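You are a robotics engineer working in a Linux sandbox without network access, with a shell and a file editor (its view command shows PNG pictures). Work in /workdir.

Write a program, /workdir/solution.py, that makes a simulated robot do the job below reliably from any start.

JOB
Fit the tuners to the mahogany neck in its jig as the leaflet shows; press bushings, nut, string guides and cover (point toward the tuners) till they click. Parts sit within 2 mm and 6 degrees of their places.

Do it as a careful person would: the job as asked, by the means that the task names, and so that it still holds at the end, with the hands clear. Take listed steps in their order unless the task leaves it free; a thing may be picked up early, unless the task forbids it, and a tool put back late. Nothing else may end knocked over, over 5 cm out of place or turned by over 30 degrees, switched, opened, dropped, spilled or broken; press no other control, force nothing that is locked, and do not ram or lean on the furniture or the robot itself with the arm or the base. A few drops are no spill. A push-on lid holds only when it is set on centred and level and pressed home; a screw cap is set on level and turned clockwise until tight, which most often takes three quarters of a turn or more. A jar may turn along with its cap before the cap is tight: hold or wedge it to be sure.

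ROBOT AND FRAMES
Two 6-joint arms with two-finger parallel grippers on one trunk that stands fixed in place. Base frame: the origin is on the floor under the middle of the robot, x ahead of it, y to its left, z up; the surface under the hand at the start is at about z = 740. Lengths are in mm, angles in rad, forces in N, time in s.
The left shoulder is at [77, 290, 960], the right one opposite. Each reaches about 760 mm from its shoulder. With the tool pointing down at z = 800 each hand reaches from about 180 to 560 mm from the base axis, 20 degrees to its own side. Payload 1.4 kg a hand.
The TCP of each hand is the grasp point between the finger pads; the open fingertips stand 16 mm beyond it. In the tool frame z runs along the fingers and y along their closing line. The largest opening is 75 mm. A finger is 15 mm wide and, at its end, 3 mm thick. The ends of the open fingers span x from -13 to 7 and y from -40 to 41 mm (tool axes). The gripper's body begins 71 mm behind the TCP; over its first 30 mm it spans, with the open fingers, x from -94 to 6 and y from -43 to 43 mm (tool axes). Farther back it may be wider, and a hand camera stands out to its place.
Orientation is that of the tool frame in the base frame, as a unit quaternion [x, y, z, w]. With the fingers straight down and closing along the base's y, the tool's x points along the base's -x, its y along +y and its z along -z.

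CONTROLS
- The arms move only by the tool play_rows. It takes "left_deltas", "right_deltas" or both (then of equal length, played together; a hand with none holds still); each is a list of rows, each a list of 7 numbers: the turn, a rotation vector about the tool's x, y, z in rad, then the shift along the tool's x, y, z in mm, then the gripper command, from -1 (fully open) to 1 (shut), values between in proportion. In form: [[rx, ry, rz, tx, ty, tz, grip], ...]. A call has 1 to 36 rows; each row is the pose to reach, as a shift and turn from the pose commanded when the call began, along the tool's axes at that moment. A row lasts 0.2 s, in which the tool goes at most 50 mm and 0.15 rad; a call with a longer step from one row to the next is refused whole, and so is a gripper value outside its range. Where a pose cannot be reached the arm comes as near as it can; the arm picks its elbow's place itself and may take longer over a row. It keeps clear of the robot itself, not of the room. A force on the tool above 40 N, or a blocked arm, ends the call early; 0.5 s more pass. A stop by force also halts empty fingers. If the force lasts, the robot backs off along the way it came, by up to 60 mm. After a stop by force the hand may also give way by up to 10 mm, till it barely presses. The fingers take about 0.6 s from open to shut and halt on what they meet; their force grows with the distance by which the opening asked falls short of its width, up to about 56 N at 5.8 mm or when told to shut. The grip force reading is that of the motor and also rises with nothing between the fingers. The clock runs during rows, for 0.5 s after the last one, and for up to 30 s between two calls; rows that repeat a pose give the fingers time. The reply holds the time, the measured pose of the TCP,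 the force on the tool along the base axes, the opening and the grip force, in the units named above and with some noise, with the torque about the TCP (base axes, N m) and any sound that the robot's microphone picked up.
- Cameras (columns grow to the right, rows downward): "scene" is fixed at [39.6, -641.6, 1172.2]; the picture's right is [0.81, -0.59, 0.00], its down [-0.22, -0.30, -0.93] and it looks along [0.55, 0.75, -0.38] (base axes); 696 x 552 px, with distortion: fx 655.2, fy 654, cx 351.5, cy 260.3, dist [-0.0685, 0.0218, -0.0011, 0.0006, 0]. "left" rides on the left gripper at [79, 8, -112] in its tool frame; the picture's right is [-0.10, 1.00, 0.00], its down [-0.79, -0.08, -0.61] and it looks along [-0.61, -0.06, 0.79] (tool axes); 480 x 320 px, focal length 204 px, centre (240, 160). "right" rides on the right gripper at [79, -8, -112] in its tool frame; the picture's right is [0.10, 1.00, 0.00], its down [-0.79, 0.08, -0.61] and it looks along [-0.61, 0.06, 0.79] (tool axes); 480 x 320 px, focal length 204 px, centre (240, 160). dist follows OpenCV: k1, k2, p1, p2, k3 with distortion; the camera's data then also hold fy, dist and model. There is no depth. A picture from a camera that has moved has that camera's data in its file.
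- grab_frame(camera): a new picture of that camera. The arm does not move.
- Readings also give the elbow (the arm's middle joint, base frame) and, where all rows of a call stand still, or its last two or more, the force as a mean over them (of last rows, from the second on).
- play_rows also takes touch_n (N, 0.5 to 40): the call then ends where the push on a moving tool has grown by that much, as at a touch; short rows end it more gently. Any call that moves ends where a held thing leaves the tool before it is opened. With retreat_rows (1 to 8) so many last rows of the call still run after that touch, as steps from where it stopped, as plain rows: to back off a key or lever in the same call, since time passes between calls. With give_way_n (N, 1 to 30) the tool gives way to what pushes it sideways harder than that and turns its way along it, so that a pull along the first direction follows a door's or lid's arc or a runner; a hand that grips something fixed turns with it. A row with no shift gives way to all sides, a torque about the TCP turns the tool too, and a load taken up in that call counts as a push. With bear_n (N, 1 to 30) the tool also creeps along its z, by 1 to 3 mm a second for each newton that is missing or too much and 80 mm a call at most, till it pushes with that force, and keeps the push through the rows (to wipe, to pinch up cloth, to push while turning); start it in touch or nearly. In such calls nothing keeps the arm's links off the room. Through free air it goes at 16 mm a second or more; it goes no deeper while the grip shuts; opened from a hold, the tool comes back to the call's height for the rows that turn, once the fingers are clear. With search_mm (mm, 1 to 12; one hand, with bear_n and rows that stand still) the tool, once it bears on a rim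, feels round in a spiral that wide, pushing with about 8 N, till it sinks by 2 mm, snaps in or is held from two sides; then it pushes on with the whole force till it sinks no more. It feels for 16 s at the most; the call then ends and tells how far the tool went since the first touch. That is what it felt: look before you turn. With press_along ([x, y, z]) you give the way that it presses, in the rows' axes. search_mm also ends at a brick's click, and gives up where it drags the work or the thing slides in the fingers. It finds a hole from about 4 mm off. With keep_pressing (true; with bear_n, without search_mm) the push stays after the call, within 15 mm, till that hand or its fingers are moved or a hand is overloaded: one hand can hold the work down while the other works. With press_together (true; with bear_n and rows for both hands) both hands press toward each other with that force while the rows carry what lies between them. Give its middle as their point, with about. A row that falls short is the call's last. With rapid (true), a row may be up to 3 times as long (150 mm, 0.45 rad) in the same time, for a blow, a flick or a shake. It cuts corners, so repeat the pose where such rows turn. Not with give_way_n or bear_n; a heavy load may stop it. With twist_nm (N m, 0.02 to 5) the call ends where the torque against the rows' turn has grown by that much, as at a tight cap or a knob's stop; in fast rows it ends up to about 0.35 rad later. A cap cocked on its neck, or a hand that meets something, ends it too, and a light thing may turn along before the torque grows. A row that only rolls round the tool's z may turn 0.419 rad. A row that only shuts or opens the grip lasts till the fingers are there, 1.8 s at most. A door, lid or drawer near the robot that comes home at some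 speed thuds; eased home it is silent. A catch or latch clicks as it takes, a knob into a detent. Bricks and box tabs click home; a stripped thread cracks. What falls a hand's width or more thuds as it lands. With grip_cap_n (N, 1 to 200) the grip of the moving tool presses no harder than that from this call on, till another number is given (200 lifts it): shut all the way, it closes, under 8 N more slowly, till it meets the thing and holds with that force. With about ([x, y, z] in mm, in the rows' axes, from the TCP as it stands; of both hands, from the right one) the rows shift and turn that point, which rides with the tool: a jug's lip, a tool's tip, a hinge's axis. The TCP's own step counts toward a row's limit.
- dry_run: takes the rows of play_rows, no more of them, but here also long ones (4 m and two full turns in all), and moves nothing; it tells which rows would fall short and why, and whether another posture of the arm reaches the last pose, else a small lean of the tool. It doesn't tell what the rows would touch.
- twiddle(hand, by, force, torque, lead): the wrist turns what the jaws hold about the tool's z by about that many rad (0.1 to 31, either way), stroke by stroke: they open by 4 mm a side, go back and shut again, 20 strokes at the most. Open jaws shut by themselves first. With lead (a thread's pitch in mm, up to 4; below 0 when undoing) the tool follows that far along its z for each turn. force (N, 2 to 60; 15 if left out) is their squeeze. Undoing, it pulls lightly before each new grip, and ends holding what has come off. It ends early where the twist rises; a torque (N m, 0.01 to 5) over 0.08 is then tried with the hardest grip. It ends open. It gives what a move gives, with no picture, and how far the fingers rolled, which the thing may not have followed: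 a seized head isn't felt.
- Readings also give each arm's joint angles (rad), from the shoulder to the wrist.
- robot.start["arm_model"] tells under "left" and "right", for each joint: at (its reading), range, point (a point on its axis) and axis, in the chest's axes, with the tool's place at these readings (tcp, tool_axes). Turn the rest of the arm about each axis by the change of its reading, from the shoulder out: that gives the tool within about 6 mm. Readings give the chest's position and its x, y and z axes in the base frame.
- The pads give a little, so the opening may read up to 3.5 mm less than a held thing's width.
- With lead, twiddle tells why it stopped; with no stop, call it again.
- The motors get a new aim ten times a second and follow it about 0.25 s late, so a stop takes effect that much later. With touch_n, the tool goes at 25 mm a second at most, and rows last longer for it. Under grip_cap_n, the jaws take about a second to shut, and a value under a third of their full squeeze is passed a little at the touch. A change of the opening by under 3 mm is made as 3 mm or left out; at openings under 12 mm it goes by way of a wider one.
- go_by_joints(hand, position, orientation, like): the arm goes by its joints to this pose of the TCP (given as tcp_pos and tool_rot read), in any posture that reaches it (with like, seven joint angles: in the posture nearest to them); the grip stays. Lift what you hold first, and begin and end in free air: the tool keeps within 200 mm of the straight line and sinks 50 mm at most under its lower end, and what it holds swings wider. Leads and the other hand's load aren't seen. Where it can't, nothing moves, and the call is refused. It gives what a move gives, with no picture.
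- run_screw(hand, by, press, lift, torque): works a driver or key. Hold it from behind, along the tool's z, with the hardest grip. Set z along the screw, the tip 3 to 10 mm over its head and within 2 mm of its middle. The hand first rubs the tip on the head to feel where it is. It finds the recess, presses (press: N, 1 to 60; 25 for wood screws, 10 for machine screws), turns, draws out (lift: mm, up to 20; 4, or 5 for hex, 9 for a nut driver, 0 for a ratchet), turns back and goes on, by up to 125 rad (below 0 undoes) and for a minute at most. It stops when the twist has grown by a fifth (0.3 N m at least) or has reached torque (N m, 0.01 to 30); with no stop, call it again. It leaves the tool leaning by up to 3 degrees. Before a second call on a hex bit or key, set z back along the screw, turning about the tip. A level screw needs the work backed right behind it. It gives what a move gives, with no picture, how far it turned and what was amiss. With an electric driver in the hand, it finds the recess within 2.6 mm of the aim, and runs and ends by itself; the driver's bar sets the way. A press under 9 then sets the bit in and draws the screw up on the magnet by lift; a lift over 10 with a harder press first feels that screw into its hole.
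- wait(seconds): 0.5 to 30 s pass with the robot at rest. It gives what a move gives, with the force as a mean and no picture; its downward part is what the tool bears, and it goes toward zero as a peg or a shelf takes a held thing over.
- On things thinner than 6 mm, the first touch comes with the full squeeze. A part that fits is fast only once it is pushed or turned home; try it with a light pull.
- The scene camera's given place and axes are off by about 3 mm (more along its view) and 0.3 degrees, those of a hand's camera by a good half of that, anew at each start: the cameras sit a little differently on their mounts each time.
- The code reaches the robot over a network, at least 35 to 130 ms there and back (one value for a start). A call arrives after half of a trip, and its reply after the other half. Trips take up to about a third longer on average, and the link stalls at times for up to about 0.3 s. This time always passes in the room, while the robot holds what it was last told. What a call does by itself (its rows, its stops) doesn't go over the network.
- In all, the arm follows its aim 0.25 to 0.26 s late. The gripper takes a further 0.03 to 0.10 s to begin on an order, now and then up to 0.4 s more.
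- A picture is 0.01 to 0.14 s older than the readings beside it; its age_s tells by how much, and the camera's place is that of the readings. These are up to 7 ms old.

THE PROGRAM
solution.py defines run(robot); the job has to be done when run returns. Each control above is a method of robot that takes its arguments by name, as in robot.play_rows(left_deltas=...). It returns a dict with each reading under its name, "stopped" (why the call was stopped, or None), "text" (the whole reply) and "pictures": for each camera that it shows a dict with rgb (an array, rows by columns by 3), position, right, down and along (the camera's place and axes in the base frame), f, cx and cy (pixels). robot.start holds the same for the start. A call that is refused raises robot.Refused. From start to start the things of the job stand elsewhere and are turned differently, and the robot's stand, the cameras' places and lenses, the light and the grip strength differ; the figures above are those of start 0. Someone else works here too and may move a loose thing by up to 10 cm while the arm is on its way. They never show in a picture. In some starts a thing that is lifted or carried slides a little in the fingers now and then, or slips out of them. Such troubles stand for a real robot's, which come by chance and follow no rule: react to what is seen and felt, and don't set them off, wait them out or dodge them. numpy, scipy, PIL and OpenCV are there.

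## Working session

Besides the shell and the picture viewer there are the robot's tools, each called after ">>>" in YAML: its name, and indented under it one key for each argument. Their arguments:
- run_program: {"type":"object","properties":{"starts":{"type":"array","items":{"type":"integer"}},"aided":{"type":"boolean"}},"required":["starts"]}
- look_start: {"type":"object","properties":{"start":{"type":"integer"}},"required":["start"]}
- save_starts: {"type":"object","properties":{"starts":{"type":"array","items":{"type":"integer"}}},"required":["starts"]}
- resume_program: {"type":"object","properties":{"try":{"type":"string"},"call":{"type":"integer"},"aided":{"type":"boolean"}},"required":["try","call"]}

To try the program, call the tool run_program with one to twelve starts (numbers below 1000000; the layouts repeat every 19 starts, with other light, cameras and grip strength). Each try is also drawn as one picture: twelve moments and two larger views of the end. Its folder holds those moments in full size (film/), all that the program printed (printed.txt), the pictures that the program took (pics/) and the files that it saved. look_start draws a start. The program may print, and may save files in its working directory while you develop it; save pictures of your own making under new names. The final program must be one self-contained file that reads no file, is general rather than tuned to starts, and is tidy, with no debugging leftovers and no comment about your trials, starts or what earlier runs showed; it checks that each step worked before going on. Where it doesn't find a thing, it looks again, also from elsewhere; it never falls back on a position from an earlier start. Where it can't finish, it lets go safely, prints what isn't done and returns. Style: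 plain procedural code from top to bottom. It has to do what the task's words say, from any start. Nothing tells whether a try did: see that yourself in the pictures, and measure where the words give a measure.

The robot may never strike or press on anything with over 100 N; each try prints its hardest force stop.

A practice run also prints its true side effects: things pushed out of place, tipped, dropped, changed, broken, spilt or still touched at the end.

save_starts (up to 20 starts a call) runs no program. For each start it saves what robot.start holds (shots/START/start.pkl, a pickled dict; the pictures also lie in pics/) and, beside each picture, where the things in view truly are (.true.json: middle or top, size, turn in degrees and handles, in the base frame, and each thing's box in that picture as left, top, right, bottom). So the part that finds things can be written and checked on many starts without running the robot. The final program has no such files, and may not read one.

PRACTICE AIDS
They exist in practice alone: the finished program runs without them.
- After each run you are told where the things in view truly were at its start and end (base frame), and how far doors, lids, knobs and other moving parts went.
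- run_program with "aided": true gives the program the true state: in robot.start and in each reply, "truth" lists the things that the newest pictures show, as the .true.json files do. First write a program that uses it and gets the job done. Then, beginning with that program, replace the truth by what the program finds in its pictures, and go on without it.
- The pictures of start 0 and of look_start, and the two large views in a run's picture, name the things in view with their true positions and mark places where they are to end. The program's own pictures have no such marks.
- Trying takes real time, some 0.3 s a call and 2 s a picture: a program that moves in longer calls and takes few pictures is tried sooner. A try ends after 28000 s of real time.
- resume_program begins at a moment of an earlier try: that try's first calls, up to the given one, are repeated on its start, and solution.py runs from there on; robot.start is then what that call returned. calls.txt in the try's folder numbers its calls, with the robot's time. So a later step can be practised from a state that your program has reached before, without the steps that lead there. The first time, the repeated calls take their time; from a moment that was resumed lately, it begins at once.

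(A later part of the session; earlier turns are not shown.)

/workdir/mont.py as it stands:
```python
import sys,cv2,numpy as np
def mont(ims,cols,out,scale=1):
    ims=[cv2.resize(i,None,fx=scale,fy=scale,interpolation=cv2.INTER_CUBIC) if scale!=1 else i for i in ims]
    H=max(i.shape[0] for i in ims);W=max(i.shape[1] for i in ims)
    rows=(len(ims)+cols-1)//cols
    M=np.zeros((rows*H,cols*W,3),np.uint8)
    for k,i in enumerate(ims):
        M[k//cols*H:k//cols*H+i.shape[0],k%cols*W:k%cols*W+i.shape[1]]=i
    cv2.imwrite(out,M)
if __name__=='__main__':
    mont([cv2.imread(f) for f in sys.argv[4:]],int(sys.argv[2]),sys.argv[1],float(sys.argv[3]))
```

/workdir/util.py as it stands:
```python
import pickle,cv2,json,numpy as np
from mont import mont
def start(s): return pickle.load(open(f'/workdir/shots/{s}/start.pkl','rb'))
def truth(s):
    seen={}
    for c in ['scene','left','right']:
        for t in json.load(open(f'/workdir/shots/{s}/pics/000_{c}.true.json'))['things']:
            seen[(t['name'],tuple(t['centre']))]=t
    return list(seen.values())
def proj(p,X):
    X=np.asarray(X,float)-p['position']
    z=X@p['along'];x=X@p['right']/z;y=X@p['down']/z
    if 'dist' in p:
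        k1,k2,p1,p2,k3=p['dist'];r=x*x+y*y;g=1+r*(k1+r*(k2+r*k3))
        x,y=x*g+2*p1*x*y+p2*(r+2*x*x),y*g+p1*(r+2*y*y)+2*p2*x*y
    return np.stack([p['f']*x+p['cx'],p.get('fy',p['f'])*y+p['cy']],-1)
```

```bash
cd /workdir && cat src/g_plan.py; cat lib.py mk.py
```

```text
# ---------------------------------------------------------------- choosing grips

def gripper_points():
    """Points on the lower part of a finger (y from its inner face), on its upper part, and on the body."""
    def finger(levels, spacing):
        rows = []
        for z in levels:
            low, high, thick = (np.interp(-z, -FINGER_SECTIONS[:, 0], FINGER_SECTIONS[:, k]) for k in (1, 2, 3))
            across = np.linspace(low, high, int((high - low) / spacing) + 2)
            rows += [(x, y, z) for x in across for y in ((0, thick) if x in (low, high) or z == 16 else (thick,))]
        return np.array(rows)

    body = [(x, y, z) for x in (-94, 20) for y in (-43, -21, 0, 21, 43) for z in (-71, -101, -190)]
    body += [(79 + x, y, -112 + z) for x, z in ((15, 13), (-13, 15), (18, -18)) for y in (-24, -8, 8, 24)]
    return finger((16, 13, 10, 6, 2, -2, -6), 4), finger((-11, -18, -25, -33, -42, -51, -60), 14), np.array(body)


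LOWER_FINGER, UPPER_FINGER, BODY_POINTS = gripper_points()
OPENING = 7.0  # by this much the fingers stand wider than a part as they come and go


def grip_choices(kind, holds):
    """Tool poses in a part's frame. A hold is (its centre, the fingers' closing lines, its width, depths in the pads)."""
    tools, widths, costs = [], [], []
    for centre, lines, width, depths in holds:
        spots = np.array([(x, 0, 16 - depth) for x in (-2.5, 0.5, 3.3) for depth in depths] + [(x, 0, 16 - depths[0]) for x in (-4.2, 4.8)])
        inside = np.minimum(16 - spots[:, 2], np.minimum(6 - spots[:, 0], 0.8 * (spots[:, 0] + 5) + 0.6 * (16 - spots[:, 2])))
        for line in lines:
            for pitch in np.arange(-180, 180, 6) * DEG:
                rotation = turn(line) @ pointing_down(0, pitch)
                frames = pose(rotation, centre - spots @ rotation.T)
                x, y, z = np.moveaxis(apply(inverse(frames), S.shapes[kind].skin[:, :3]), -1, 0)
                fouled = (abs(y) > width / 2 + 0.3) & (abs(y) < width / 2 + 11 + 0.2 * (16 - z)) & (z < 17.5) & (x < 7.5) & (x > -6.5 - 0.8 * (16 - z))
                clear = ~fouled.any(1)
                tools += list(frames[clear])
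                widths += [width] * clear.sum()
                costs += list(0.25 * np.maximum(4.2 - inside[clear], 0) ** 2 + 0.02 * abs(spots[clear, 0] - 0.5))
    tools, widths = np.array(tools), np.array(widths)
    return Record(tools=tools, widths=widths, costs=np.array(costs), righting=righting_costs(kind, tools, widths + OPENING))


def righting_costs(kind, tools, openings):
    """For each grip, the cost of standing the part upright on the table with it."""
    up, slack = S.shapes[kind].rests[0]
    if up[2] < 1:
        return np.inf
    return np.min([table_cost(rested(kind, turn(tools[:, :3, 1] * share * slack * DEG), TABLE * Z) @ tools, openings) + 2.5 * share**2
                   for share in (-1, -0.5, 0, 0.5, 1)], 0)


def part_grips():
    around = np.outer(np.arange(0, 360, 15) * DEG, Z)
    along_x, along_y, along_z = around[6::12], around[::12], np.outer([-90 * DEG, 90 * DEG], X)
    post = [((0, 0, 27), around, 5.8, (7,))]
    holds = {"far tuner": post, "near tuner": post,
             "bushing": [((0, 0, 6.9), around, 14.1, (2.2, 3, 3.8, 5))],
             "guide": [((0, 0, 14.1), around, 11.3, (2.2, 3, 3.8, 5, 7)), ((0, 0, 7.4), around, 7.0, (1.4, 2.2))],
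             "nut": [*(((0, 0, z), along_x, 43.0, (1.2, 1.8, 2.6, 3.6, 5)) for z in (3, 4.8, 6.6)),
                     ((0, 0, 8), along_y, 4.9, (1.4, 2.2, 3)), ((0, 0, 4.8), along_z, 9.6, (1.0, 1.6))],
             "cover": [((0, -3, 7.5), along_y, 36.1, (1, 2.2, 3, 3.8)), ((0, 5, 7.5), along_x, 20.8, (1, 2.2, 3, 3.8)),
                       ((0, -7, 7.5), along_x, 18.0, (1, 2.2, 3)), ((0, 0, 2.2), along_y, 21.3, (1.4, 2.2, 3))]}
    return {kind: grip_choices(kind, holds[kind]) for kind in holds}


def map_obstacles(ignored=None):
    """Heights of the bench and of all parts but one, widened a little and a lot."""
    map_ground()
    heights = S.ground.copy()
    for part in S.parts:
        if part is not ignored:
            points = apply(part.frame, S.shapes[part.kind].skin[:, :3])
            cells = np.clip((points[:, :2] - MAP_CORNER + 0.5).astype(int), 0, np.subtract(MAP_SIZE, 1))
            np.maximum.at(heights, tuple(cells.T), points[:, 2])
    x, y = np.arange(MAP_SIZE[0]) + MAP_CORNER[0], np.arange(MAP_SIZE[1]) + MAP_CORNER[1]
    leaflet = TABLE + np.outer(np.clip(2.4 * (x - 205), 0, 300), y > -105)
    heights = np.maximum(heights, leaflet).astype(np.float32)
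    S.obstacles = [cv2.dilate(heights, cv2.getStructuringElement(cv2.MORPH_ELLIPSE, (size, size))) for size in (3, 7, 13)]


def clash_cost(tools, openings, obstacles=None):
    """How close the gripper comes to things in these poses; infinite where it would touch them."""
    def gap(points, heights):
        world = apply(tools.astype(np.float32), points.astype(np.float32))
        return (world[..., 2] - ground_at(world, heights)).min(-1)

    def both(finger):
        points = finger + np.reshape(openings, (-1, 1, 1)) * Y / 2
        return np.concatenate([points, points * [1, -1, 1]], 1)

    tight, wide, wider = obstacles or S.obstacles
    tips, near = gap(both(LOWER_FINGER), tight), gap(both(LOWER_FINGER), wide)
    rest = np.minimum(gap(both(UPPER_FINGER), wider), gap(BODY_POINTS, wider) - 3)
    cost = 0.5 * np.maximum(1.8 - tips, 0) ** 2 + np.clip(0.5 - near, 0, 2) + 0.04 * np.maximum(8 - rest, 0) ** 2
    return np.where((tips > 0.3) & (rest > 1.5), cost, np.inf)


def tilt_cost(tools):
    """A penalty for tool poses that lean; infinite where they lean too far."""
    lean, roll = np.arccos(np.clip(-tools[:, 2, 2], -1, 1)), abs(tools[:, 2, 1])
    return np.where((lean < 61 * DEG) & (roll < 0.72), 2.2 * lean**2 + 3 * roll**2, np.inf)


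def pose_cost(hand, tools, openings):
    """How poorly these tool poses suit the arm and the room round them."""
    costs, openings = tilt_cost(tools), np.broadcast_to(openings, len(tools))
    chosen = np.nonzero(costs < np.inf)[0]
    down = tools[chosen]
    costs[chosen] += reach_cost(hand, down) + 0.3 * np.minimum(reach_cost(hand, shifted(down, 30 * Z)), 10) + body_cost(down)
    chosen = np.nonzero(costs < np.inf)[0]
    costs[chosen] += clash_cost(tools[chosen], openings[chosen])
    return costs


def table_cost(tools, openings):
    """How poorly these tool poses would do over a bare table."""
    costs = tilt_cost(tools)
    chosen = np.nonzero(costs < np.inf)[0]
    costs[chosen] += clash_cost(tools[chosen], openings[chosen], [np.broadcast_to(TABLE, MAP_SIZE)] * 3)
    return costs


def handiest(tools, openings, costs, count):
    """Those of these tool poses that do best over a bare table, no two of them turned alike."""
    costs = costs + table_cost(tools, openings)
    ranked = np.argsort(costs)[:np.sum(costs < np.inf)]
    first = np.unique(np.round(tools[ranked, :3, :3].reshape(-1, 9) * 12) + 0.0, axis=0, return_index=True)[1]
    return ranked[np.sort(first)[:count]]


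def body_cost(tools):
    """A penalty for poses that bring the gripper near the robot's trunk, a wide box in front of the shoulders."""
    balls = np.array([(x, k * y, z, radius) for x, y, z, radius in ((-86, 52, -69, 31), (99, 10, -129, 17), (-16, 30, -49, 53)) for k in (1, -1)])
    points = apply(shifted(tools, S.origin), balls[:, :3])
    points[..., 1] = abs(points[..., 1])
    beyond = points - [143, 418, 863]
    room = (length(np.maximum(beyond, 0)) + np.minimum(beyond.max(-1), 0) - balls[:, 3]).min(-1)
    return np.where(room > -18, (np.maximum(16 - room, 0) / 9) ** 2, np.inf)


def upright_spin(frame):
    """The same pose of a round part, spun so that its y axis is level."""
    level = np.cross(Z, frame[:3, 2])
    level = unit(level) if length(level) > 1e-4 else Y
    return pose(np.c_[np.cross(level, frame[:3, 2]), level, frame[:3, 2]], frame[:3, 3])


def spun(frame, angles):
    return frame @ pose(turn(np.outer(angles, Z)))


def equal_goals(kind, goal):
    """The poses that are as good as the goal, by the part's symmetry."""
    count = S.shapes[kind].spins or 24
    return spun(goal, np.arange(count) * 2 * np.pi / count)


def unspun(tools):
    """The same grips on a round part, spun so that the fingers close along its y axis."""
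    return pose(turn(np.outer(np.arctan2(tools[:, 0, 1], tools[:, 1, 1]), Z))) @ tools


def finishing_costs(hand, kind, goal):
    """For each grip, the least cost of bringing the part to the goal with it."""
    grips = S.grips[kind]
    tools = grips.tools if S.shapes[kind].spins else unspun(grips.tools)
    _, first, back = np.unique(np.round(tools.reshape(-1, 16), 2) + 0.0, axis=0, return_index=True, return_inverse=True)
    return np.min([pose_cost(hand, frame @ tools[first], grips.widths[first] + OPENING) for frame in equal_goals(kind, goal)], 0)[back]


def pick_costs(hand, part):
    grips = S.grips[part.kind]
    tools = part.frame @ grips.tools
    costs = pose_cost(hand, tools, grips.widths + OPENING) + grips.costs
    for tried_hand, tried in part.failed:
        costs += (tried_hand == hand) * 4 * np.exp(-(length(tools[:, :3, :3] - tried[:3, :3]).sum(1) / 0.9) ** 2)
    return costs


def free_spots(kind, hands, near, count=4):
    """Level, empty places on the bench that suit both of these hands."""
    radius = int(S.shapes[kind].radius if kind.endswith("tuner") else S.shapes[kind].radius + 10)
    disc = cv2.getStructuringElement(cv2.MORPH_ELLIPSE, (2 * radius + 1,) * 2)
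    grid = np.array([(x, y, 0.0) for x in range(int(TABLE_FRONT) + radius + 15, 140, 8) for y in range(-300, 420, 8)])
    grid[:, 2] = ground_at(grid)
    even = ground_at(grid, cv2.dilate(S.obstacles[0], disc) - cv2.erode(S.ground, disc)) < 0.5
    spots = grid[even & (grid[:, 2] < 755) & (grid[:, 0] + S.origin[0] > 240)]
    crowding = np.maximum(ground_at(spots, cv2.dilate(S.obstacles[0], np.ones((91, 91)))) - spots[:, 2] - 10, 0)
    costs = crowding / 20 + length(spots[:, :2] - near[:2]) / 250 + 0.7 * (spots[:, 2] > TABLE + 1)
    for hand in hands:
        outward = np.arctan2(*(spots + S.origin - [60, 300 * SIDE[hand], 0])[:, 1::-1].T)
        options = [pose(turn(np.outer(outward, Z)) @ pointing_down(0, pitch), spots + 25 * Z) for pitch in (0, 0.3, 0.6)]
        costs = costs + np.min([reach_cost(hand, tools) + body_cost(tools) + 1.2 * k for k, tools in enumerate(options)], 0)
    chosen = []
    while len(chosen) < count and costs.min(initial=np.inf) < np.inf:
        chosen.append(spots[costs.argmin()])
        costs[length(spots - chosen[-1]) < 55] = np.inf
    return chosen


def rested(kind, rotations, spot):
    """Poses of a part with these orientations that just touch level ground at a spot."""
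    model = S.shapes[kind]
    positions = spot - rotations @ np.array(model.weight, float)
    positions[:, 2] = spot[2] - (rotations[:, 2] @ model.hull.T).min(1)
    return pose(rotations, positions)


def releases(kind, rest, slack, tools, openings, grip_costs):
    """Ways to let a part go within so many degrees of a resting attitude, as (tool poses, which grips, costs)."""
    which = np.arange(len(tools))
    if not S.shapes[kind].spins:
        tools, which = np.vstack([unspun(tools), pose(turn(np.pi * Z)) @ unspun(tools)]), np.tile(which, 2)
    shares = np.repeat(np.linspace(-1, 1, 9), len(tools))
    tools, which = np.tile(tools, (9, 1, 1)), np.tile(which, 9)
    rotations = turn(tools[:, :3, 1] @ rest.T * shares[:, None] * slack * DEG) @ rest
    placed, costs = rested(kind, rotations, TABLE * Z) @ tools, grip_costs[which] + 2.5 * shares**2
    chosen = handiest(placed, openings[which], costs, 40)
    return placed[chosen], which[chosen], costs[chosen]


def onward_costs(kind, rest, places, finishing):
    """For a part at rest in each of these places, the least cost of taking it to its goal, or of standing it up first."""
    grips, costs = S.grips[kind], np.full(len(places), 22 + 3 * np.arccos(rest[2, 2]))
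    tools, openings = rested(kind, rest[None], TABLE * Z) @ grips.tools, grips.widths + OPENING
    for hand in HANDS:
        extra = np.minimum(finishing[hand], 8 + grips.righting) + grips.costs
        for k in handiest(tools, openings, extra, 40):
            costs = np.minimum(costs, extra[k] + pose_cost(hand, places @ tools[k], openings[k]))
    return costs


def staging(hand, kind, tools, openings, grip_costs, goal, finishing):
    """The best way to set a part down for a fresh grip, as (which of these grips, the tool's pose, the cost)."""
    best = (None, None, np.inf)
    finisher = min(HANDS, key=lambda each: finishing[each].min())
    spots = np.reshape(free_spots(kind, {hand, finisher}, goal[:3, 3]), (-1, 1, 3))
    places = pose(turn(np.outer(np.arange(24) * 15 * DEG, Z)), spots - TABLE * Z).reshape(-1, 4, 4)
    for up, slack in S.shapes[kind].rests if len(places) else []:
        rest = with_up(np.array(up, float))
        options = releases(kind, rest, slack, tools, openings, grip_costs)
        later = onward_costs(kind, rest, places, finishing) if len(options[0]) else None
        for placed, which, cost in zip(*options):
            costs = cost + later + pose_cost(hand, places @ placed, openings[which])
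            if costs.min() < best[2]:
                best = (which, places[costs.argmin()] @ placed, costs.min())
    return best


def plan_move(part, goal, detour):
    """Chooses the hand and the grip that bring a part to its goal, or else, at the cost of a detour, a step nearer to it."""
    grips, plans = S.grips[part.kind], []
    costs = {hand: pick_costs(hand, part) for hand in HANDS}
    finishing = {hand: finishing_costs(hand, part.kind, goal) for hand in HANDS}
    for hand in HANDS:
        total = costs[hand] + finishing[hand]
        plans.append((total.min(), hand, total.argmin(), True))
    for hand in HANDS if min(plans)[0] > detour + 2 else []:
        chosen = np.nonzero(costs[hand] < min(costs[hand].min() + 8, min(plans)[0] - detour))[0]
        if len(chosen):
            which, _, cost = staging(hand, part.kind, grips.tools[chosen], grips.widths[chosen] + OPENING, costs[hand][chosen], goal, finishing)
            if cost < np.inf:
                plans.append((cost + detour, hand, chosen[which], False))
    cost, hand, index, direct = min(plans)
    if cost == np.inf:
        raise Setback(f"there is no way to grip the {part.kind}")
    return Record(hand=hand, grip=grips.tools[index], width=grips.widths[index], direct=direct, cost=cost)
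# development: loads the source parts into this namespace
import glob,pickle,sys,time
for f in sorted(glob.glob('/workdir/src/*.py')): exec(compile(open(f).read(),f,'exec'))
from mont import mont
from util import start,truth
np.set_printoptions(precision=2,suppress=True,linewidth=180)
def bgr(v,gamma=1): return np.ascontiguousarray((np.clip(v[:,:,::-1]/255.,0,1)**gamma*255).astype(np.uint8))
def replay(path,each=None):
    D=pickle.load(open(path,'rb'));cur={}
    begin(Record(start=D['start'],grab_frame=lambda camera:{'pictures':{camera:cur['p']}}));expect_bench();V=[];first=True
    for h in HANDS[::-1]:
        cur['p']=D['start']['pictures'][h];v=snap(h);n=nest_in(v)
        try: fit_fingers(h,[(v,S.arm[h].width)])
        except Setback as e: print(e)
        if n is None: print('no nest',h);continue
        if first: S.origin=S.origin+n;v=snap(h);first=False
        anchor(v);V.append(v);v.tag='start';v.k=-1
    if each: each()
    for k,e in enumerate(D['log']):
        if e['cam']=='scene': continue
        take_readings(e['read']);cur['p']=e['pic'];v=look(e['cam']);v.tag=e['tag'];v.k=k;v.truth=e['truth'];V.append(v)
    return V
def draw(v,pts,col=(0,0,255),im=None,sc=1):
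    if im is None: im=cv2.resize(bgr(v.rgb),None,fx=sc,fy=sc,interpolation=cv2.INTER_CUBIC)
    uv,z=project(v.camera,pts)
    for u,w in (uv[z>20]+.5)*sc-.5:
        if abs(u)+abs(w)<1e4: cv2.circle(im,(int(round(u)),int(round(w))),0 if sc<3 else 1,col,-1)
    return im
def markpts():
    F=np.array([S.body[n] for n in BODY_STATE])[S.marks[:,16].astype(int)]
    return np.einsum('nij,nj->ni',F[:,:3,:3],S.marks[:,:3])+F[:,:3,3]
def ortho(V,x0,x1,y0,y1,z,sc,F=np.eye(4),pw=6):
    # picture right = +y, down = +x (so that it is seen from above, unmirrored)
    gy,gx=np.meshgrid(np.arange(y0,y1,1/sc),np.arange(x0,x1,1/sc));P=apply(F,np.stack([gx,gy,gx*0+z],-1).reshape(-1,3)).reshape(gx.shape+(3,));A=0;W=1e-30
    for v in V:
        if v.matches<60: continue
        uv,d=project(v.camera,P);ok=(d>20)&(uv[...,0]>0)&(uv[...,0]<479)&(uv[...,1]>0)&(uv[...,1]<319)
        uv=uv.astype('f4');ok&=cv2.remap(v.mask,uv,None,0)==0
        w=ok*((v.camera[2,3]-P[...,2])/np.maximum(d,20)**3*1e4)**pw
        A=A+cv2.remap(v.rgb,uv,None,cv2.INTER_CUBIC)*w[...,None];W=W+w
    return A/W[...,None]
def grid(im,x0,y0,sc,step=10):
    for k in range(int(np.ceil(y0/step)),int((y0+im.shape[1]/sc)/step)+1):
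        u=int(round((k*step-y0)*sc));cv2.line(im,(u,0),(u,8),(0,255,255));cv2.putText(im,str(k*step),(u-10,20),0,.4,(0,255,255))
        for j in range(int(np.ceil(x0/step)),int((x0+im.shape[0]/sc)/step)+1):
            w=int(round((j*step-x0)*sc));cv2.drawMarker(im,(u,w),(0,255,255),0,3)
            cv2.putText(im,str(j*step),(2,w+4),0,.4,(0,255,255))
    return im
def slim(v): return Record(**{**vars(v),'rgb':v.rgb.astype(np.uint8),'tone':None,'mat':S.arm[v.hand].mat if not hasattr(v,'mat') else v.mat})
def fat(v):
    rgb=v.rgb.astype('f4');l=np.log(rgb+2)
    return Record(**{**vars(v),'rgb':rgb,'tone':np.dstack([l[...,0]-l[...,1],l[...,2]-l[...,1],l[...,1]])-v.mat})
def extra(r): return [l for l in r['text'].split('\n') if not l.startswith(('left_','right_','chest','time_s','left joints','right joints','head pan','truth'))]
def overlay(v,parts,c,half,out=200):
    uv,d=project(v.camera,np.array(c,float));r=half*204/d;k=out/(2*r);A=np.array([[k,0,out/2-.5-k*uv[0]],[0,k,out/2-.5-k*uv[1]]])
    im=cv2.warpAffine(bgr(v.rgb,.8),A,(out,out),flags=cv2.INTER_CUBIC)
    for p in parts:
        P=visible_edges(S.shapes[p.kind],p.frame[None],v,110)[0][0]
        for u,w in project(v.camera,P)[0]*k+A[:,2]:
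            if 0<=u<out-1 and 0<=w<out-1: im[int(w+.5),int(u+.5)]=(255,0,255)
    return im
def mid(p):
    C=np.vstack([b.corners for b in S.shapes[p.kind].solids]);return apply(p.frame,((C.min(0)+C.max(0))/2)[None])[0]
def dg(T): return np.r_[turn_of(T),T[:3,3]]
def tilt(p): return np.degrees(np.arccos(np.clip(p.frame[2,2],-1,1)))
def text(im,t): cv2.putText(im,t,(2,12),0,.42,(0,255,255));return im
LOG=[]
def note(what,**k):
    if not hasattr(S.robot,'n'): return
    def sl(v):
        v=slim(v);v.maps=v.slopes=None;return v
    e=dict(what=what,call=S.robot.n,**k)
    if 'view' in e: e['view']=sl(e['view'])
    if 'views' in e: e['views']=[sl(v) for v in e['views']]
    for n in ('part',):
        if n in e and e[n] is not None: e[n]=Record(**vars(e[n]))
    if 'found' in e: e['found']=[Record(**vars(p)) for p in e['found']]
    if what not in('settle','nudge','press'): e['truth']=S.robot.truth;e['body']=dict(S.body)
    LOG.append(e)
    def f(x):
        if isinstance(x,np.ndarray) and x.shape==(6,): return str(np.r_[x[:3]/DEG,x[3:]].round(1))
        if isinstance(x,Record) and hasattr(x,'kind'): return '<%s %s t%.0f c%.2f e%.2f>'%(x.kind,x.frame[:3,3].round(1),tilt(x),getattr(x,'colour',0),getattr(x,'edges',0))
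        if isinstance(x,Record) and hasattr(x,'matches'): return 'm%d/%d'%(x.matches,x.neck_matches)
        if isinstance(x,Record): return ' '.join(f'{a}={f(b)}' for a,b in vars(x).items() if not (isinstance(b,np.ndarray) and b.ndim>1))
        if isinstance(x,list): return ','.join(map(f,x))
        if isinstance(x,float): return '%.2f'%x
        if isinstance(x,np.ndarray): return str(x.round(1))
        return str(x)
    with open('log.txt','a') as o: print(S.robot.n,what,*[f'{a}={f(b)}' for a,b in k.items()],file=o)
def checkpoint(name=None):
    d={k:v for k,v in vars(S).items() if k not in('robot','shapes','grips','obstacles','ground','footing','reply')}
    pickle.dump(d,open(f'ck_{S.robot.n}.pkl','wb'));note('checkpoint',name=name)
def restore(robot,path):
    S.missed_at=None;S.searches=0;S.clicks=0
    vars(S).update(pickle.load(open(path,'rb')));S.robot=robot;robot.n=int(path.split('_')[-1][:-4]);S.shapes=part_shapes();S.grips=part_grips();S.reply=robot.start
    if len(S.state)==86:
        S.state=np.r_[S.state,np.zeros(6)];P=np.eye(92)*1e-10;P[:86,:86]=S.spread;S.spread=P;S.body['jig']=np.eye(4);S.marks[S.marks[:,16]<0,16]=3
    for a in S.arm.values(): a.load=getattr(a,'load',0.);a.windup=getattr(a,'windup',np.zeros(6))
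    for p in S.parts: p.failed=getattr(p,'failed',[]);p.tries=getattr(p,'tries',0);p.lodged=getattr(p,'lodged',False)
    map_obstacles()
def savelog(): pickle.dump(dict(log=LOG,origin=S.origin,cradle=getattr(S,'cradle',None)),open('notes.pkl','wb'))
def tru(name,zmin=770):
    r=[]
    for t in S.robot.truth or []:
        p=[v for k,v in t.items() if k.startswith(('middle','centre','center','pos'))]
        if name in t['name'] and p and p[0][2]>zmin: r.append([round(a) for a in p[0]])
    return r
def trf(name,zmin=770): return str([(t['centre'],t.get('tilt'),t.get('foot_top_z')) for t in S.robot.truth or [] if name in t['name'] and t['centre'][2]>zmin])
def presstest(hand,tip,forces,name,eye=None,part=None):
    arm=S.arm[hand]
    start, angles, strain = arm.reading, arm.angles, -jacobian(hand, tip)[5] / STIFFNESS
    command = with_lag(hand, start, angles, arm.lag);c=S.clicks
    for force in forces:
        target = with_lag(hand, start, angles, arm.lag + force * strain)
        reply = play(hand, rows_for(hand, command, straight(command, target, 6) + [target] * 2))
        command=target
        note("ptest",view=look(eye) if eye else snap(hand),part=part,force=force,read=arm.force,moved=twist_between(start @ pose(position=tip), arm.reading @ pose(position=tip)),tr=trf(name))
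        if S.clicks>c or reply["stopped"]: break
    if not reply["stopped"]: play(hand, rows_for(hand, command, straight(command, start, 10)))
    arm.lag=np.zeros(6)
    note("ptest",view=look(eye) if eye else snap(hand),part=part,tr=trf(name))
# mk.py CHECKPOINT|- 'body' : writes an experiment as solution.py
import sys,textwrap
ck=sys.argv[1];body=sys.stdin.read()
open('/workdir/solution.py','w').write('''import os;os.environ['OMP_NUM_THREADS']='1';os.environ['OPENBLAS_NUM_THREADS']='1'
import sys;sys.path.insert(0,'/workdir')
from lib import *
from rec import Tape
def run(robot):
    robot=Tape(robot);t0=time.time()
    try:
        %s
%s
    except Setback as e: print('SETBACK',e)
    finally: savelog();print(robot.n,'%%.0fs'%%(time.time()-t0))
'''%("begin(robot)" if ck=='-' else "restore(robot,'/workdir/runs/%s.pkl')"%ck,textwrap.indent(body,' '*8)))
```

```bash
cd /workdir && cat src/a_base.py src/b_views.py
```

```text
"""Fits tuners, neck, bushings, nut, cover and string guides as the leaflet shows.

Lengths are in mm and angles in rad. Poses are 4 x 4 matrices in the bench frame: the origin lies
on the floor under the middle of the blue nest, y runs along the jig toward the heel, z is up.
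"""
import cv2
import numpy as np
from scipy.spatial.transform import Rotation


class Record:
    """A bundle of named values."""

    def __init__(self, **values):
        vars(self).update(values)


S = Record()  # all that the program knows about the robot and the bench
HANDS = ("left", "right")
SIDE = {"left": 1.0, "right": -1.0}
X, Y, Z = np.eye(3)
DEG = np.pi / 180


class Setback(Exception):
    """A step did not work out and has to be tried afresh."""


# ---------------------------------------------------------------- geometry

def turn(vector):
    return Rotation.from_rotvec(vector).as_matrix()


def turn_of(matrix):
    return Rotation.from_matrix(matrix[..., :3, :3]).as_rotvec()


def pose(rotation=np.eye(3), position=(0, 0, 0)):
    rotation, position = np.asarray(rotation, float), np.asarray(position, float)
    result = np.zeros(np.broadcast_shapes(rotation.shape[:-2], position.shape[:-1]) + (4, 4))
    result[..., :3, :3], result[..., :3, 3], result[..., 3, 3] = rotation, position, 1
    return result


def inverse(frame):
    return np.linalg.inv(frame)


def apply(frame, points):
    return points @ np.swapaxes(frame[..., :3, :3], -1, -2) + frame[..., None, :3, 3]


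def shifted(frame, shift):
    return pose(frame[..., :3, :3], frame[..., :3, 3] + shift)


def twisted(frame, twist, centre=None):
    """The frame turned by twist[:3] about the centre and shifted by twist[3:]."""
    centre = frame[:3, 3] if centre is None else centre
    rotation = turn(twist[:3])
    return pose(rotation @ frame[:3, :3], rotation @ (frame[:3, 3] - centre) + centre + twist[3:])


def twist_between(start, end):
    return np.r_[turn_of(end[:3, :3] @ start[:3, :3].T), end[:3, 3] - start[:3, 3]]


def length(vectors):
    return np.sqrt(np.sum(np.square(vectors), axis=-1))


def unit(vectors):
    return vectors / (length(vectors)[..., None] + 1e-12)


def pointing_down(yaw=0.0, pitch=0.0, roll=0.0):
    """Tool orientation; a positive pitch swings the fingers away from the hand's camera."""
    return turn(Z * yaw) @ turn(-Y * pitch) @ turn(X * roll) @ np.diag([-1.0, 1, -1])


# ---------------------------------------------------------------- arm model

JOINTS = [0, 1, 3, 4, 5, 6]
LOWER = np.array([-2.583, -1.536, 0.035, -1.536, 0.035, -2.059])
UPPER = np.array([3.019, 2.059, 3.054, 1.536, 3.107, 2.059])
WRIST = np.array([-43.0, 0, -167])
UPPER_ARM, FOREARM, WRIST_LINK, ELBOW_BEND = 264.0, 252.2, 73.5, 0.2402


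def joint_angles(hand, tool):
    """Inverse kinematics for tool poses in the base frame; NaN where out of reach."""
    side, rotation = SIDE[hand], tool[..., :3, :3]
    wrist = tool[..., :3, 3] + rotation @ WRIST - [60, 300 * side, 960]
    azimuth = np.arctan2(wrist[..., 1], wrist[..., 0])
    out = np.stack([np.cos(azimuth), np.sin(azimuth), 0 * azimuth], -1)
    across = np.stack([-out[..., 1], out[..., 0], 0 * azimuth], -1)
    fingers = rotation[..., 2]
    dip = np.arctan2(np.sum(fingers * out, -1), fingers[..., 2]) % (2 * np.pi)
    swing = np.pi / 2 + side * np.arcsin(np.clip(np.sum(fingers * across, -1), -1, 1))
    axis = -np.cos(dip)[..., None] * out + np.sin(dip)[..., None] * Z
    roll = np.arctan2(np.sum(axis * rotation[..., 1], -1), -np.sum(axis * rotation[..., 0], -1))
    radius = np.hypot(wrist[..., 0], wrist[..., 1]) - 20 - WRIST_LINK * np.sin(dip)
    height = wrist[..., 2] - WRIST_LINK * np.cos(dip)
    cosine = (radius**2 + height**2 - UPPER_ARM**2 - FOREARM**2) / (2 * UPPER_ARM * FOREARM)
    bend = np.arccos(np.where(abs(cosine) < 1, cosine, np.nan))
    lift = np.arctan2(radius, height) - np.arctan2(FOREARM * np.sin(bend), UPPER_ARM + FOREARM * np.cos(bend))
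    elbow = bend + ELBOW_BEND
    return np.stack([-side * azimuth, lift, elbow, dip - lift - elbow, swing, -side * roll], -1)


def joint_axes(hand, angles):
    """The axis of each joint, a point on each axis, and the tool's pose, in the base frame."""
    model, frame = S.arm[hand].model, np.eye(4)
    axes, points = unit(np.array(model["axis"])[JOINTS]), np.array(model["point"])[JOINTS] + 960 * Z
    for k, rotation in enumerate(turn(axes * (angles - np.array(model["at"])[JOINTS])[:, None])):
        step = pose(rotation, points[k] - rotation @ points[k])
        axes[k], points[k] = frame[:3, :3] @ axes[k], frame[:3, :3] @ points[k] + frame[:3, 3]
        frame = frame @ step
    rest = pose(turn(turn_of(np.transpose(model["tool_axes"]))), model["tcp"] + 960 * Z)
    return axes, points, frame @ rest


# The readings differ from the truth by joint offsets, sag, backlash, the camera's mount, the arm's
# foot and a remainder that changes with posture. A Kalman filter holds these for both arms, along
# with the errors in the poses of the bodies whose edges serve as landmarks.
REMAINDER = np.array([0.002] * 3 + [0.45] * 3)
ARM_MEAN = np.r_[np.zeros(6), [0.0007, 0.001, 0.009, 0.017], [-0.0026] + [-0.0007] * 5, np.zeros(6),
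                 [0, -0.012, 0, 0, 0, 0], np.zeros(6)]
ARM_SPREAD = np.r_[[0.012] * 3 + [0.04] * 3, [0.001, 0.001, 0.006, 0.01], [0.001] * 6,
                   [0.004] * 3 + [2.0] * 3, [0.008] * 3 + [6.0] * 3, REMAINDER]
ARM_STATE = {"left": slice(0, 34), "right": slice(34, 68)}
BODY_STATE = {"strip": slice(68, 74), "board": slice(74, 80), "neck": slice(80, 86), "jig": slice(86, 92)}
STATE_SIZE = 92


def error_modes(hand, reading, angles, slack):
    """How each of the arm's errors turns and shifts the tool, as twists about the read TCP."""
    axes, points, _ = joint_axes(hand, angles)
    rotation, centre = reading[:3, :3], reading[:3, 3]
    joints = np.c_[axes, np.cross(axes, centre - points)].T
    wrist = centre + rotation @ WRIST
    places = np.array([(points[1] + points[2]) / 2, (points[2] + points[3]) / 2, (points[3] + wrist) / 2,
                       wrist + 20 * rotation[:, 2], centre + rotation @ [-35, 0, -90]])
    weights = -9.81e-3 * np.outer([1.2, 1.0, 0.45, 0.4, 0.7], Z)
    torques = [np.cross(places[k - 1:] - points[k], weights[k - 1:]).sum(0) @ axes[k] for k in range(1, 5)]
    foot = np.eye(6)
    foot[3:, :3] = np.cross(np.eye(3), centre - points[0]).T
    return np.c_[joints, joints[:, 1:5] * torques, joints * slack, np.kron(np.eye(2), rotation), foot, np.eye(6)]


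def true_camera(hand, reading, angles, slack):
    """Where the hand's camera is in the bench frame when the arm reads like this."""
    twist = error_modes(hand, reading, angles, slack) @ S.state[ARM_STATE[hand]]
    return shifted(twisted(reading @ S.arm[hand].mount, twist, reading[:3, 3]), -S.origin)


def tool_pose(hand):
    arm = S.arm[hand]
    return true_camera(hand, arm.reading, arm.angles, arm.slack) @ arm.tool_in_camera


def reading_for(hand, tool):
    """What the arm has to read for its tool to be truly at this pose."""
    arm, reading = S.arm[hand], shifted(tool, S.origin)
    for _ in range(3):
        angles = joint_angles(hand, reading)
        angles = np.where(np.isnan(angles), arm.angles, angles)
        slack = np.clip(arm.slack + (angles - arm.angles) / 0.003, -1, 1)
        reading = reading @ inverse(true_camera(hand, reading, angles, slack) @ arm.tool_in_camera) @ tool
    return reading


def loosen(hand, amount):
    """Forgets this share of the remainder in the arm's error."""
    part = slice(ARM_STATE[hand].stop - 6, ARM_STATE[hand].stop)
    keep = np.sqrt(max(1 - amount, 0))
    S.state[part] *= keep
    S.spread[part] *= keep
    S.spread[:, part] *= keep
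    S.spread[part, part] += np.diag(amount * REMAINDER**2)


def take_readings(reply):
    for hand, arm in S.arm.items():
        angles = np.array(reply[hand + "_joint angles"])[JOINTS]
        change = angles - arm.angles
        arm.slack = np.clip(arm.slack + np.where(abs(change) > 0.0015, change, 0) / 0.003, -1, 1)
        if abs(change).max() > 0.0015:
            loosen(hand, 1 - 0.93 * np.exp(-length(change) / 0.3))
        arm.angles = angles
        arm.reading = pose(Rotation.from_quat(reply[hand + "_tool_rot"]).as_matrix(), reply[hand + "_tcp_pos"])
        arm.width = reply[hand + "_grip_width"]
        arm.force = np.array(reply[hand + "_ft_force"])
    S.reply = reply


def begin(robot):
    S.robot, S.arm, S.active, S.origin = robot, {}, None, np.array([440.0, -70, 0])
    S.state = np.r_[ARM_MEAN, ARM_MEAN, np.zeros(24)]
    S.spread = np.diag(np.r_[ARM_SPREAD, ARM_SPREAD, np.ones(24)] ** 2)
    S.body, S.clicks = {}, 0
    for hand in HANDS:
        side = SIDE[hand]
        along, right = np.array([-0.609, -0.061 * side, 0.791]), np.array([-0.0998 * side, 0.995, 0])
        mount = pose(turn(turn_of(np.c_[right, np.cross(along, right), along])), [79, 8 * side, -112])
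        S.arm[hand] = Record(model=robot.start["arm_model"][hand], mount=mount, tool_in_camera=inverse(mount),
                             angles=np.array(robot.start[hand + "_joint angles"])[JOINTS], slack=np.zeros(6),
                             lag=np.zeros(6), windup=np.zeros(6), load=0.0, grip=-1.0, held=None, mat=None, pictures=0)
    take_readings(robot.start)


# ---------------------------------------------------------------- pictures

FOCAL, CENTRE, PICTURE = 204.0, np.array([239.5, 159.5]), (320, 480)

# One finger in the tool frame, with y counted from its inner face: the outline that the camera
# sees, and its cross sections as (z, least x, greatest x, thickness).
FINGER_OUTLINE = np.array([[5.95, 18.35, -37.6], [5.83, 7.42, -11.29], [5.59, 2.69, 16.1], [5.82, 0, 15.15],
                           [-4.89, 0, 15.77], [-18.24, 0, 0.51], [-32.94, 0, -23.04]])
FINGER_SECTIONS = np.array([[16, -5, 6, 2.8], [0, -17, 6, 5.5], [-11, -28, 6, 7.4], [-30, -50, 6, 15],
                            [-45, -80, 6, 21], [-60, -94, 6, 24], [-72, -94, 6, 24]])
GRIPPER_BODY = np.array([[135, 222], [200, 216], [280, 216], [345, 222], [385, 240], [385, 320], [95, 320], [95, 240]])


def project(camera, points):
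    """Pixel positions and depths of points."""
    local = (points - camera[:3, 3]) @ camera[:3, :3]
    return local[..., :2] * (FOCAL / np.maximum(local[..., 2:], 1)) + CENTRE, local[..., 2]


def rays(camera, pixels):
    local = np.concatenate([(pixels - CENTRE) / FOCAL, np.ones_like(pixels[..., :1])], -1)
    return unit(local @ camera[:3, :3].T)


def on_level(camera, pixels, height):
    """Where the rays through these pixels meet a level plane."""
    direction = rays(camera, np.asarray(pixels, float))
    return camera[:3, 3] + direction * ((height - camera[2, 3]) / np.minimum(direction[..., 2:], -1e-3))


def sample(image, pixels, how=cv2.INTER_LINEAR):
    flat = pixels.reshape(-1, 2).astype(np.float32)
    grid = np.zeros((len(flat) // 2048 + 1, min(len(flat) + 1, 2048), 2), np.float32)
    grid.reshape(-1, 2)[:len(flat)] = flat
    values = cv2.remap(image, grid, None, how, borderMode=cv2.BORDER_REPLICATE)
    return values.reshape((-1,) + image.shape[2:])[:len(flat)].reshape(pixels.shape[:-1] + image.shape[2:])


def edge_geometry(camera, points, tangents):
    """Pixels of edge points, the edge's normals there, and the pixels per mm across the edge."""
    pixels, depth = project(camera, points)
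    offset = (pixels - CENTRE) / FOCAL
    local = tangents @ camera[:3, :3]
    along = unit(local[..., :2] - offset * local[..., 2:])
    normals = np.stack([-along[..., 1], along[..., 0]], -1)
    gain = np.concatenate([normals, -np.sum(normals * offset, -1, keepdims=True)], -1) @ camera[:3, :3].T
    return pixels, normals, gain * (FOCAL / np.maximum(depth, 1))[..., None], depth


def best_peaks(strength, merit, steps):
    """For each row, the place of the peak in strength that has most merit, and that merit."""
    peak = np.zeros(strength.shape, bool)
    peak[:, 1:-1] = (strength[:, 1:-1] >= strength[:, :-2]) & (strength[:, 1:-1] > strength[:, 2:])
    merit = np.where(peak, merit, 0)
    rows, index = np.arange(len(merit)), np.clip(merit.argmax(1), 1, len(steps) - 2)
    before, top, after = (strength[rows, index + k] for k in (-1, 0, 1))
    between = np.clip((before - after) / np.minimum(before - 2 * top + after, -1e-6), -1, 1)
    return steps[index] + between * (steps[1] - steps[0]) / 2, merit[rows, index]


def gripper_mask(hand):
    arm, mask = S.arm[hand], np.zeros(PICTURE, np.uint8)
    corners = np.array([[[x, y, z] for x in (low, high) for y in (0, thick)] for z, low, high, thick in FINGER_SECTIONS])
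    for side in (1, -1):
        pixels = project(inverse(arm.tool_in_camera), (corners + Y * arm.width / 2) * [1, side, 1])[0]
        for k in range(len(pixels) - 1):
            hull = cv2.convexHull(np.round(pixels[k:k + 2].reshape(-1, 2) * 16).astype(np.int32))
            cv2.fillConvexPoly(mask, hull, 1, shift=4)
    cv2.fillPoly(mask, [GRIPPER_BODY], 1)
    mask = cv2.dilate(mask, cv2.getStructuringElement(cv2.MORPH_ELLIPSE, (5, 5)))
    mask[[0, -1]] = mask[:, [0, -1]] = 1
    return mask


def snap(hand):
    """A picture from a hand's camera, with colours as log ratios against the green mat."""
    arm, picture = S.arm[hand], S.robot.grab_frame(camera=hand)["pictures"][hand]
    given = pose(turn(turn_of(np.c_[picture["right"], picture["down"], picture["along"]])), picture["position"])
    arm.pictures += 1
    arm.mount = twisted(arm.mount, twist_between(arm.mount, inverse(arm.reading) @ given) / arm.pictures)
    arm.reading = given @ inverse(arm.mount)
    rgb = picture["rgb"].astype(np.float32)
    logs = np.log(rgb + 2)
    tone = np.dstack([logs[..., 0] - logs[..., 1], logs[..., 2] - logs[..., 1], logs[..., 1]])
    green = (tone[..., 0] < -0.17) & (tone[..., 1] < 0.0) & (rgb[..., 1] > 35)
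    if green.sum() > 2500 or arm.mat is None:
        arm.mat = np.median(tone[green] if green.any() else tone.reshape(-1, 3), 0)
    camera = true_camera(hand, arm.reading, arm.angles, arm.slack)
    return Record(hand=hand, rgb=rgb, tone=tone - arm.mat, mat=arm.mat, mask=gripper_mask(hand), camera=camera,
                  matches=0, neck_matches=0)


def fit_fingers(hand, shots):
    """Finds the tool's pose in the camera's frame from the fingers' outline at several openings."""
    arm, steps = S.arm[hand], np.arange(-8, 8.1, 0.5)
    points, tangents = np.concatenate([
        [np.linspace(start, end, count + 2)[1:-1], np.tile(unit(end - start), (count, 1))]
        for start, end, count in zip(FINGER_OUTLINE, FINGER_OUTLINE[1:], (8, 8, 1, 3, 7, 5))], 1)
    prior, twist = np.diag(1 / np.array([0.002] * 3 + [1.6] * 3) ** 2), np.zeros(6)
    for reach in (6, 4, 2.5, 1.5, 1.5):
        camera, normal, pull, count = twisted(arm.mount, twist), prior.copy(), -prior @ twist, 0
        for view, width in shots:
            for side in (1, -1):
                edge = (points + Y * width / 2) * [1, side, 1]
                pixels, normals, gain, _ = edge_geometry(camera, edge, tangents * [side, 1, side])
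                profile = sample(view.rgb.mean(2), pixels[:, None] + normals[:, None] * steps[:, None], cv2.INTER_CUBIC)
                rise = np.roll(profile, -1, 1) - np.roll(profile, 1, 1)
                error, merit = best_peaks(rise, rise * (abs(steps) < reach), steps)
                weight = (merit > 10) / (max(reach / 5, 0.25) ** 2 + error**2)
                slopes = -np.c_[np.cross(edge - camera[:3, 3], gain), gain]
                normal += slopes.T * weight @ slopes
                pull += slopes.T @ (weight * error)
                count += np.sum((merit > 10) & (abs(error) < 0.5))
        twist += np.linalg.solve(normal, pull)
    if count < 25 * len(shots):
        raise Setback(f"the {hand} fingers don't stand out in the picture")
    arm.tool_in_camera = inverse(twisted(arm.mount, twist))
```

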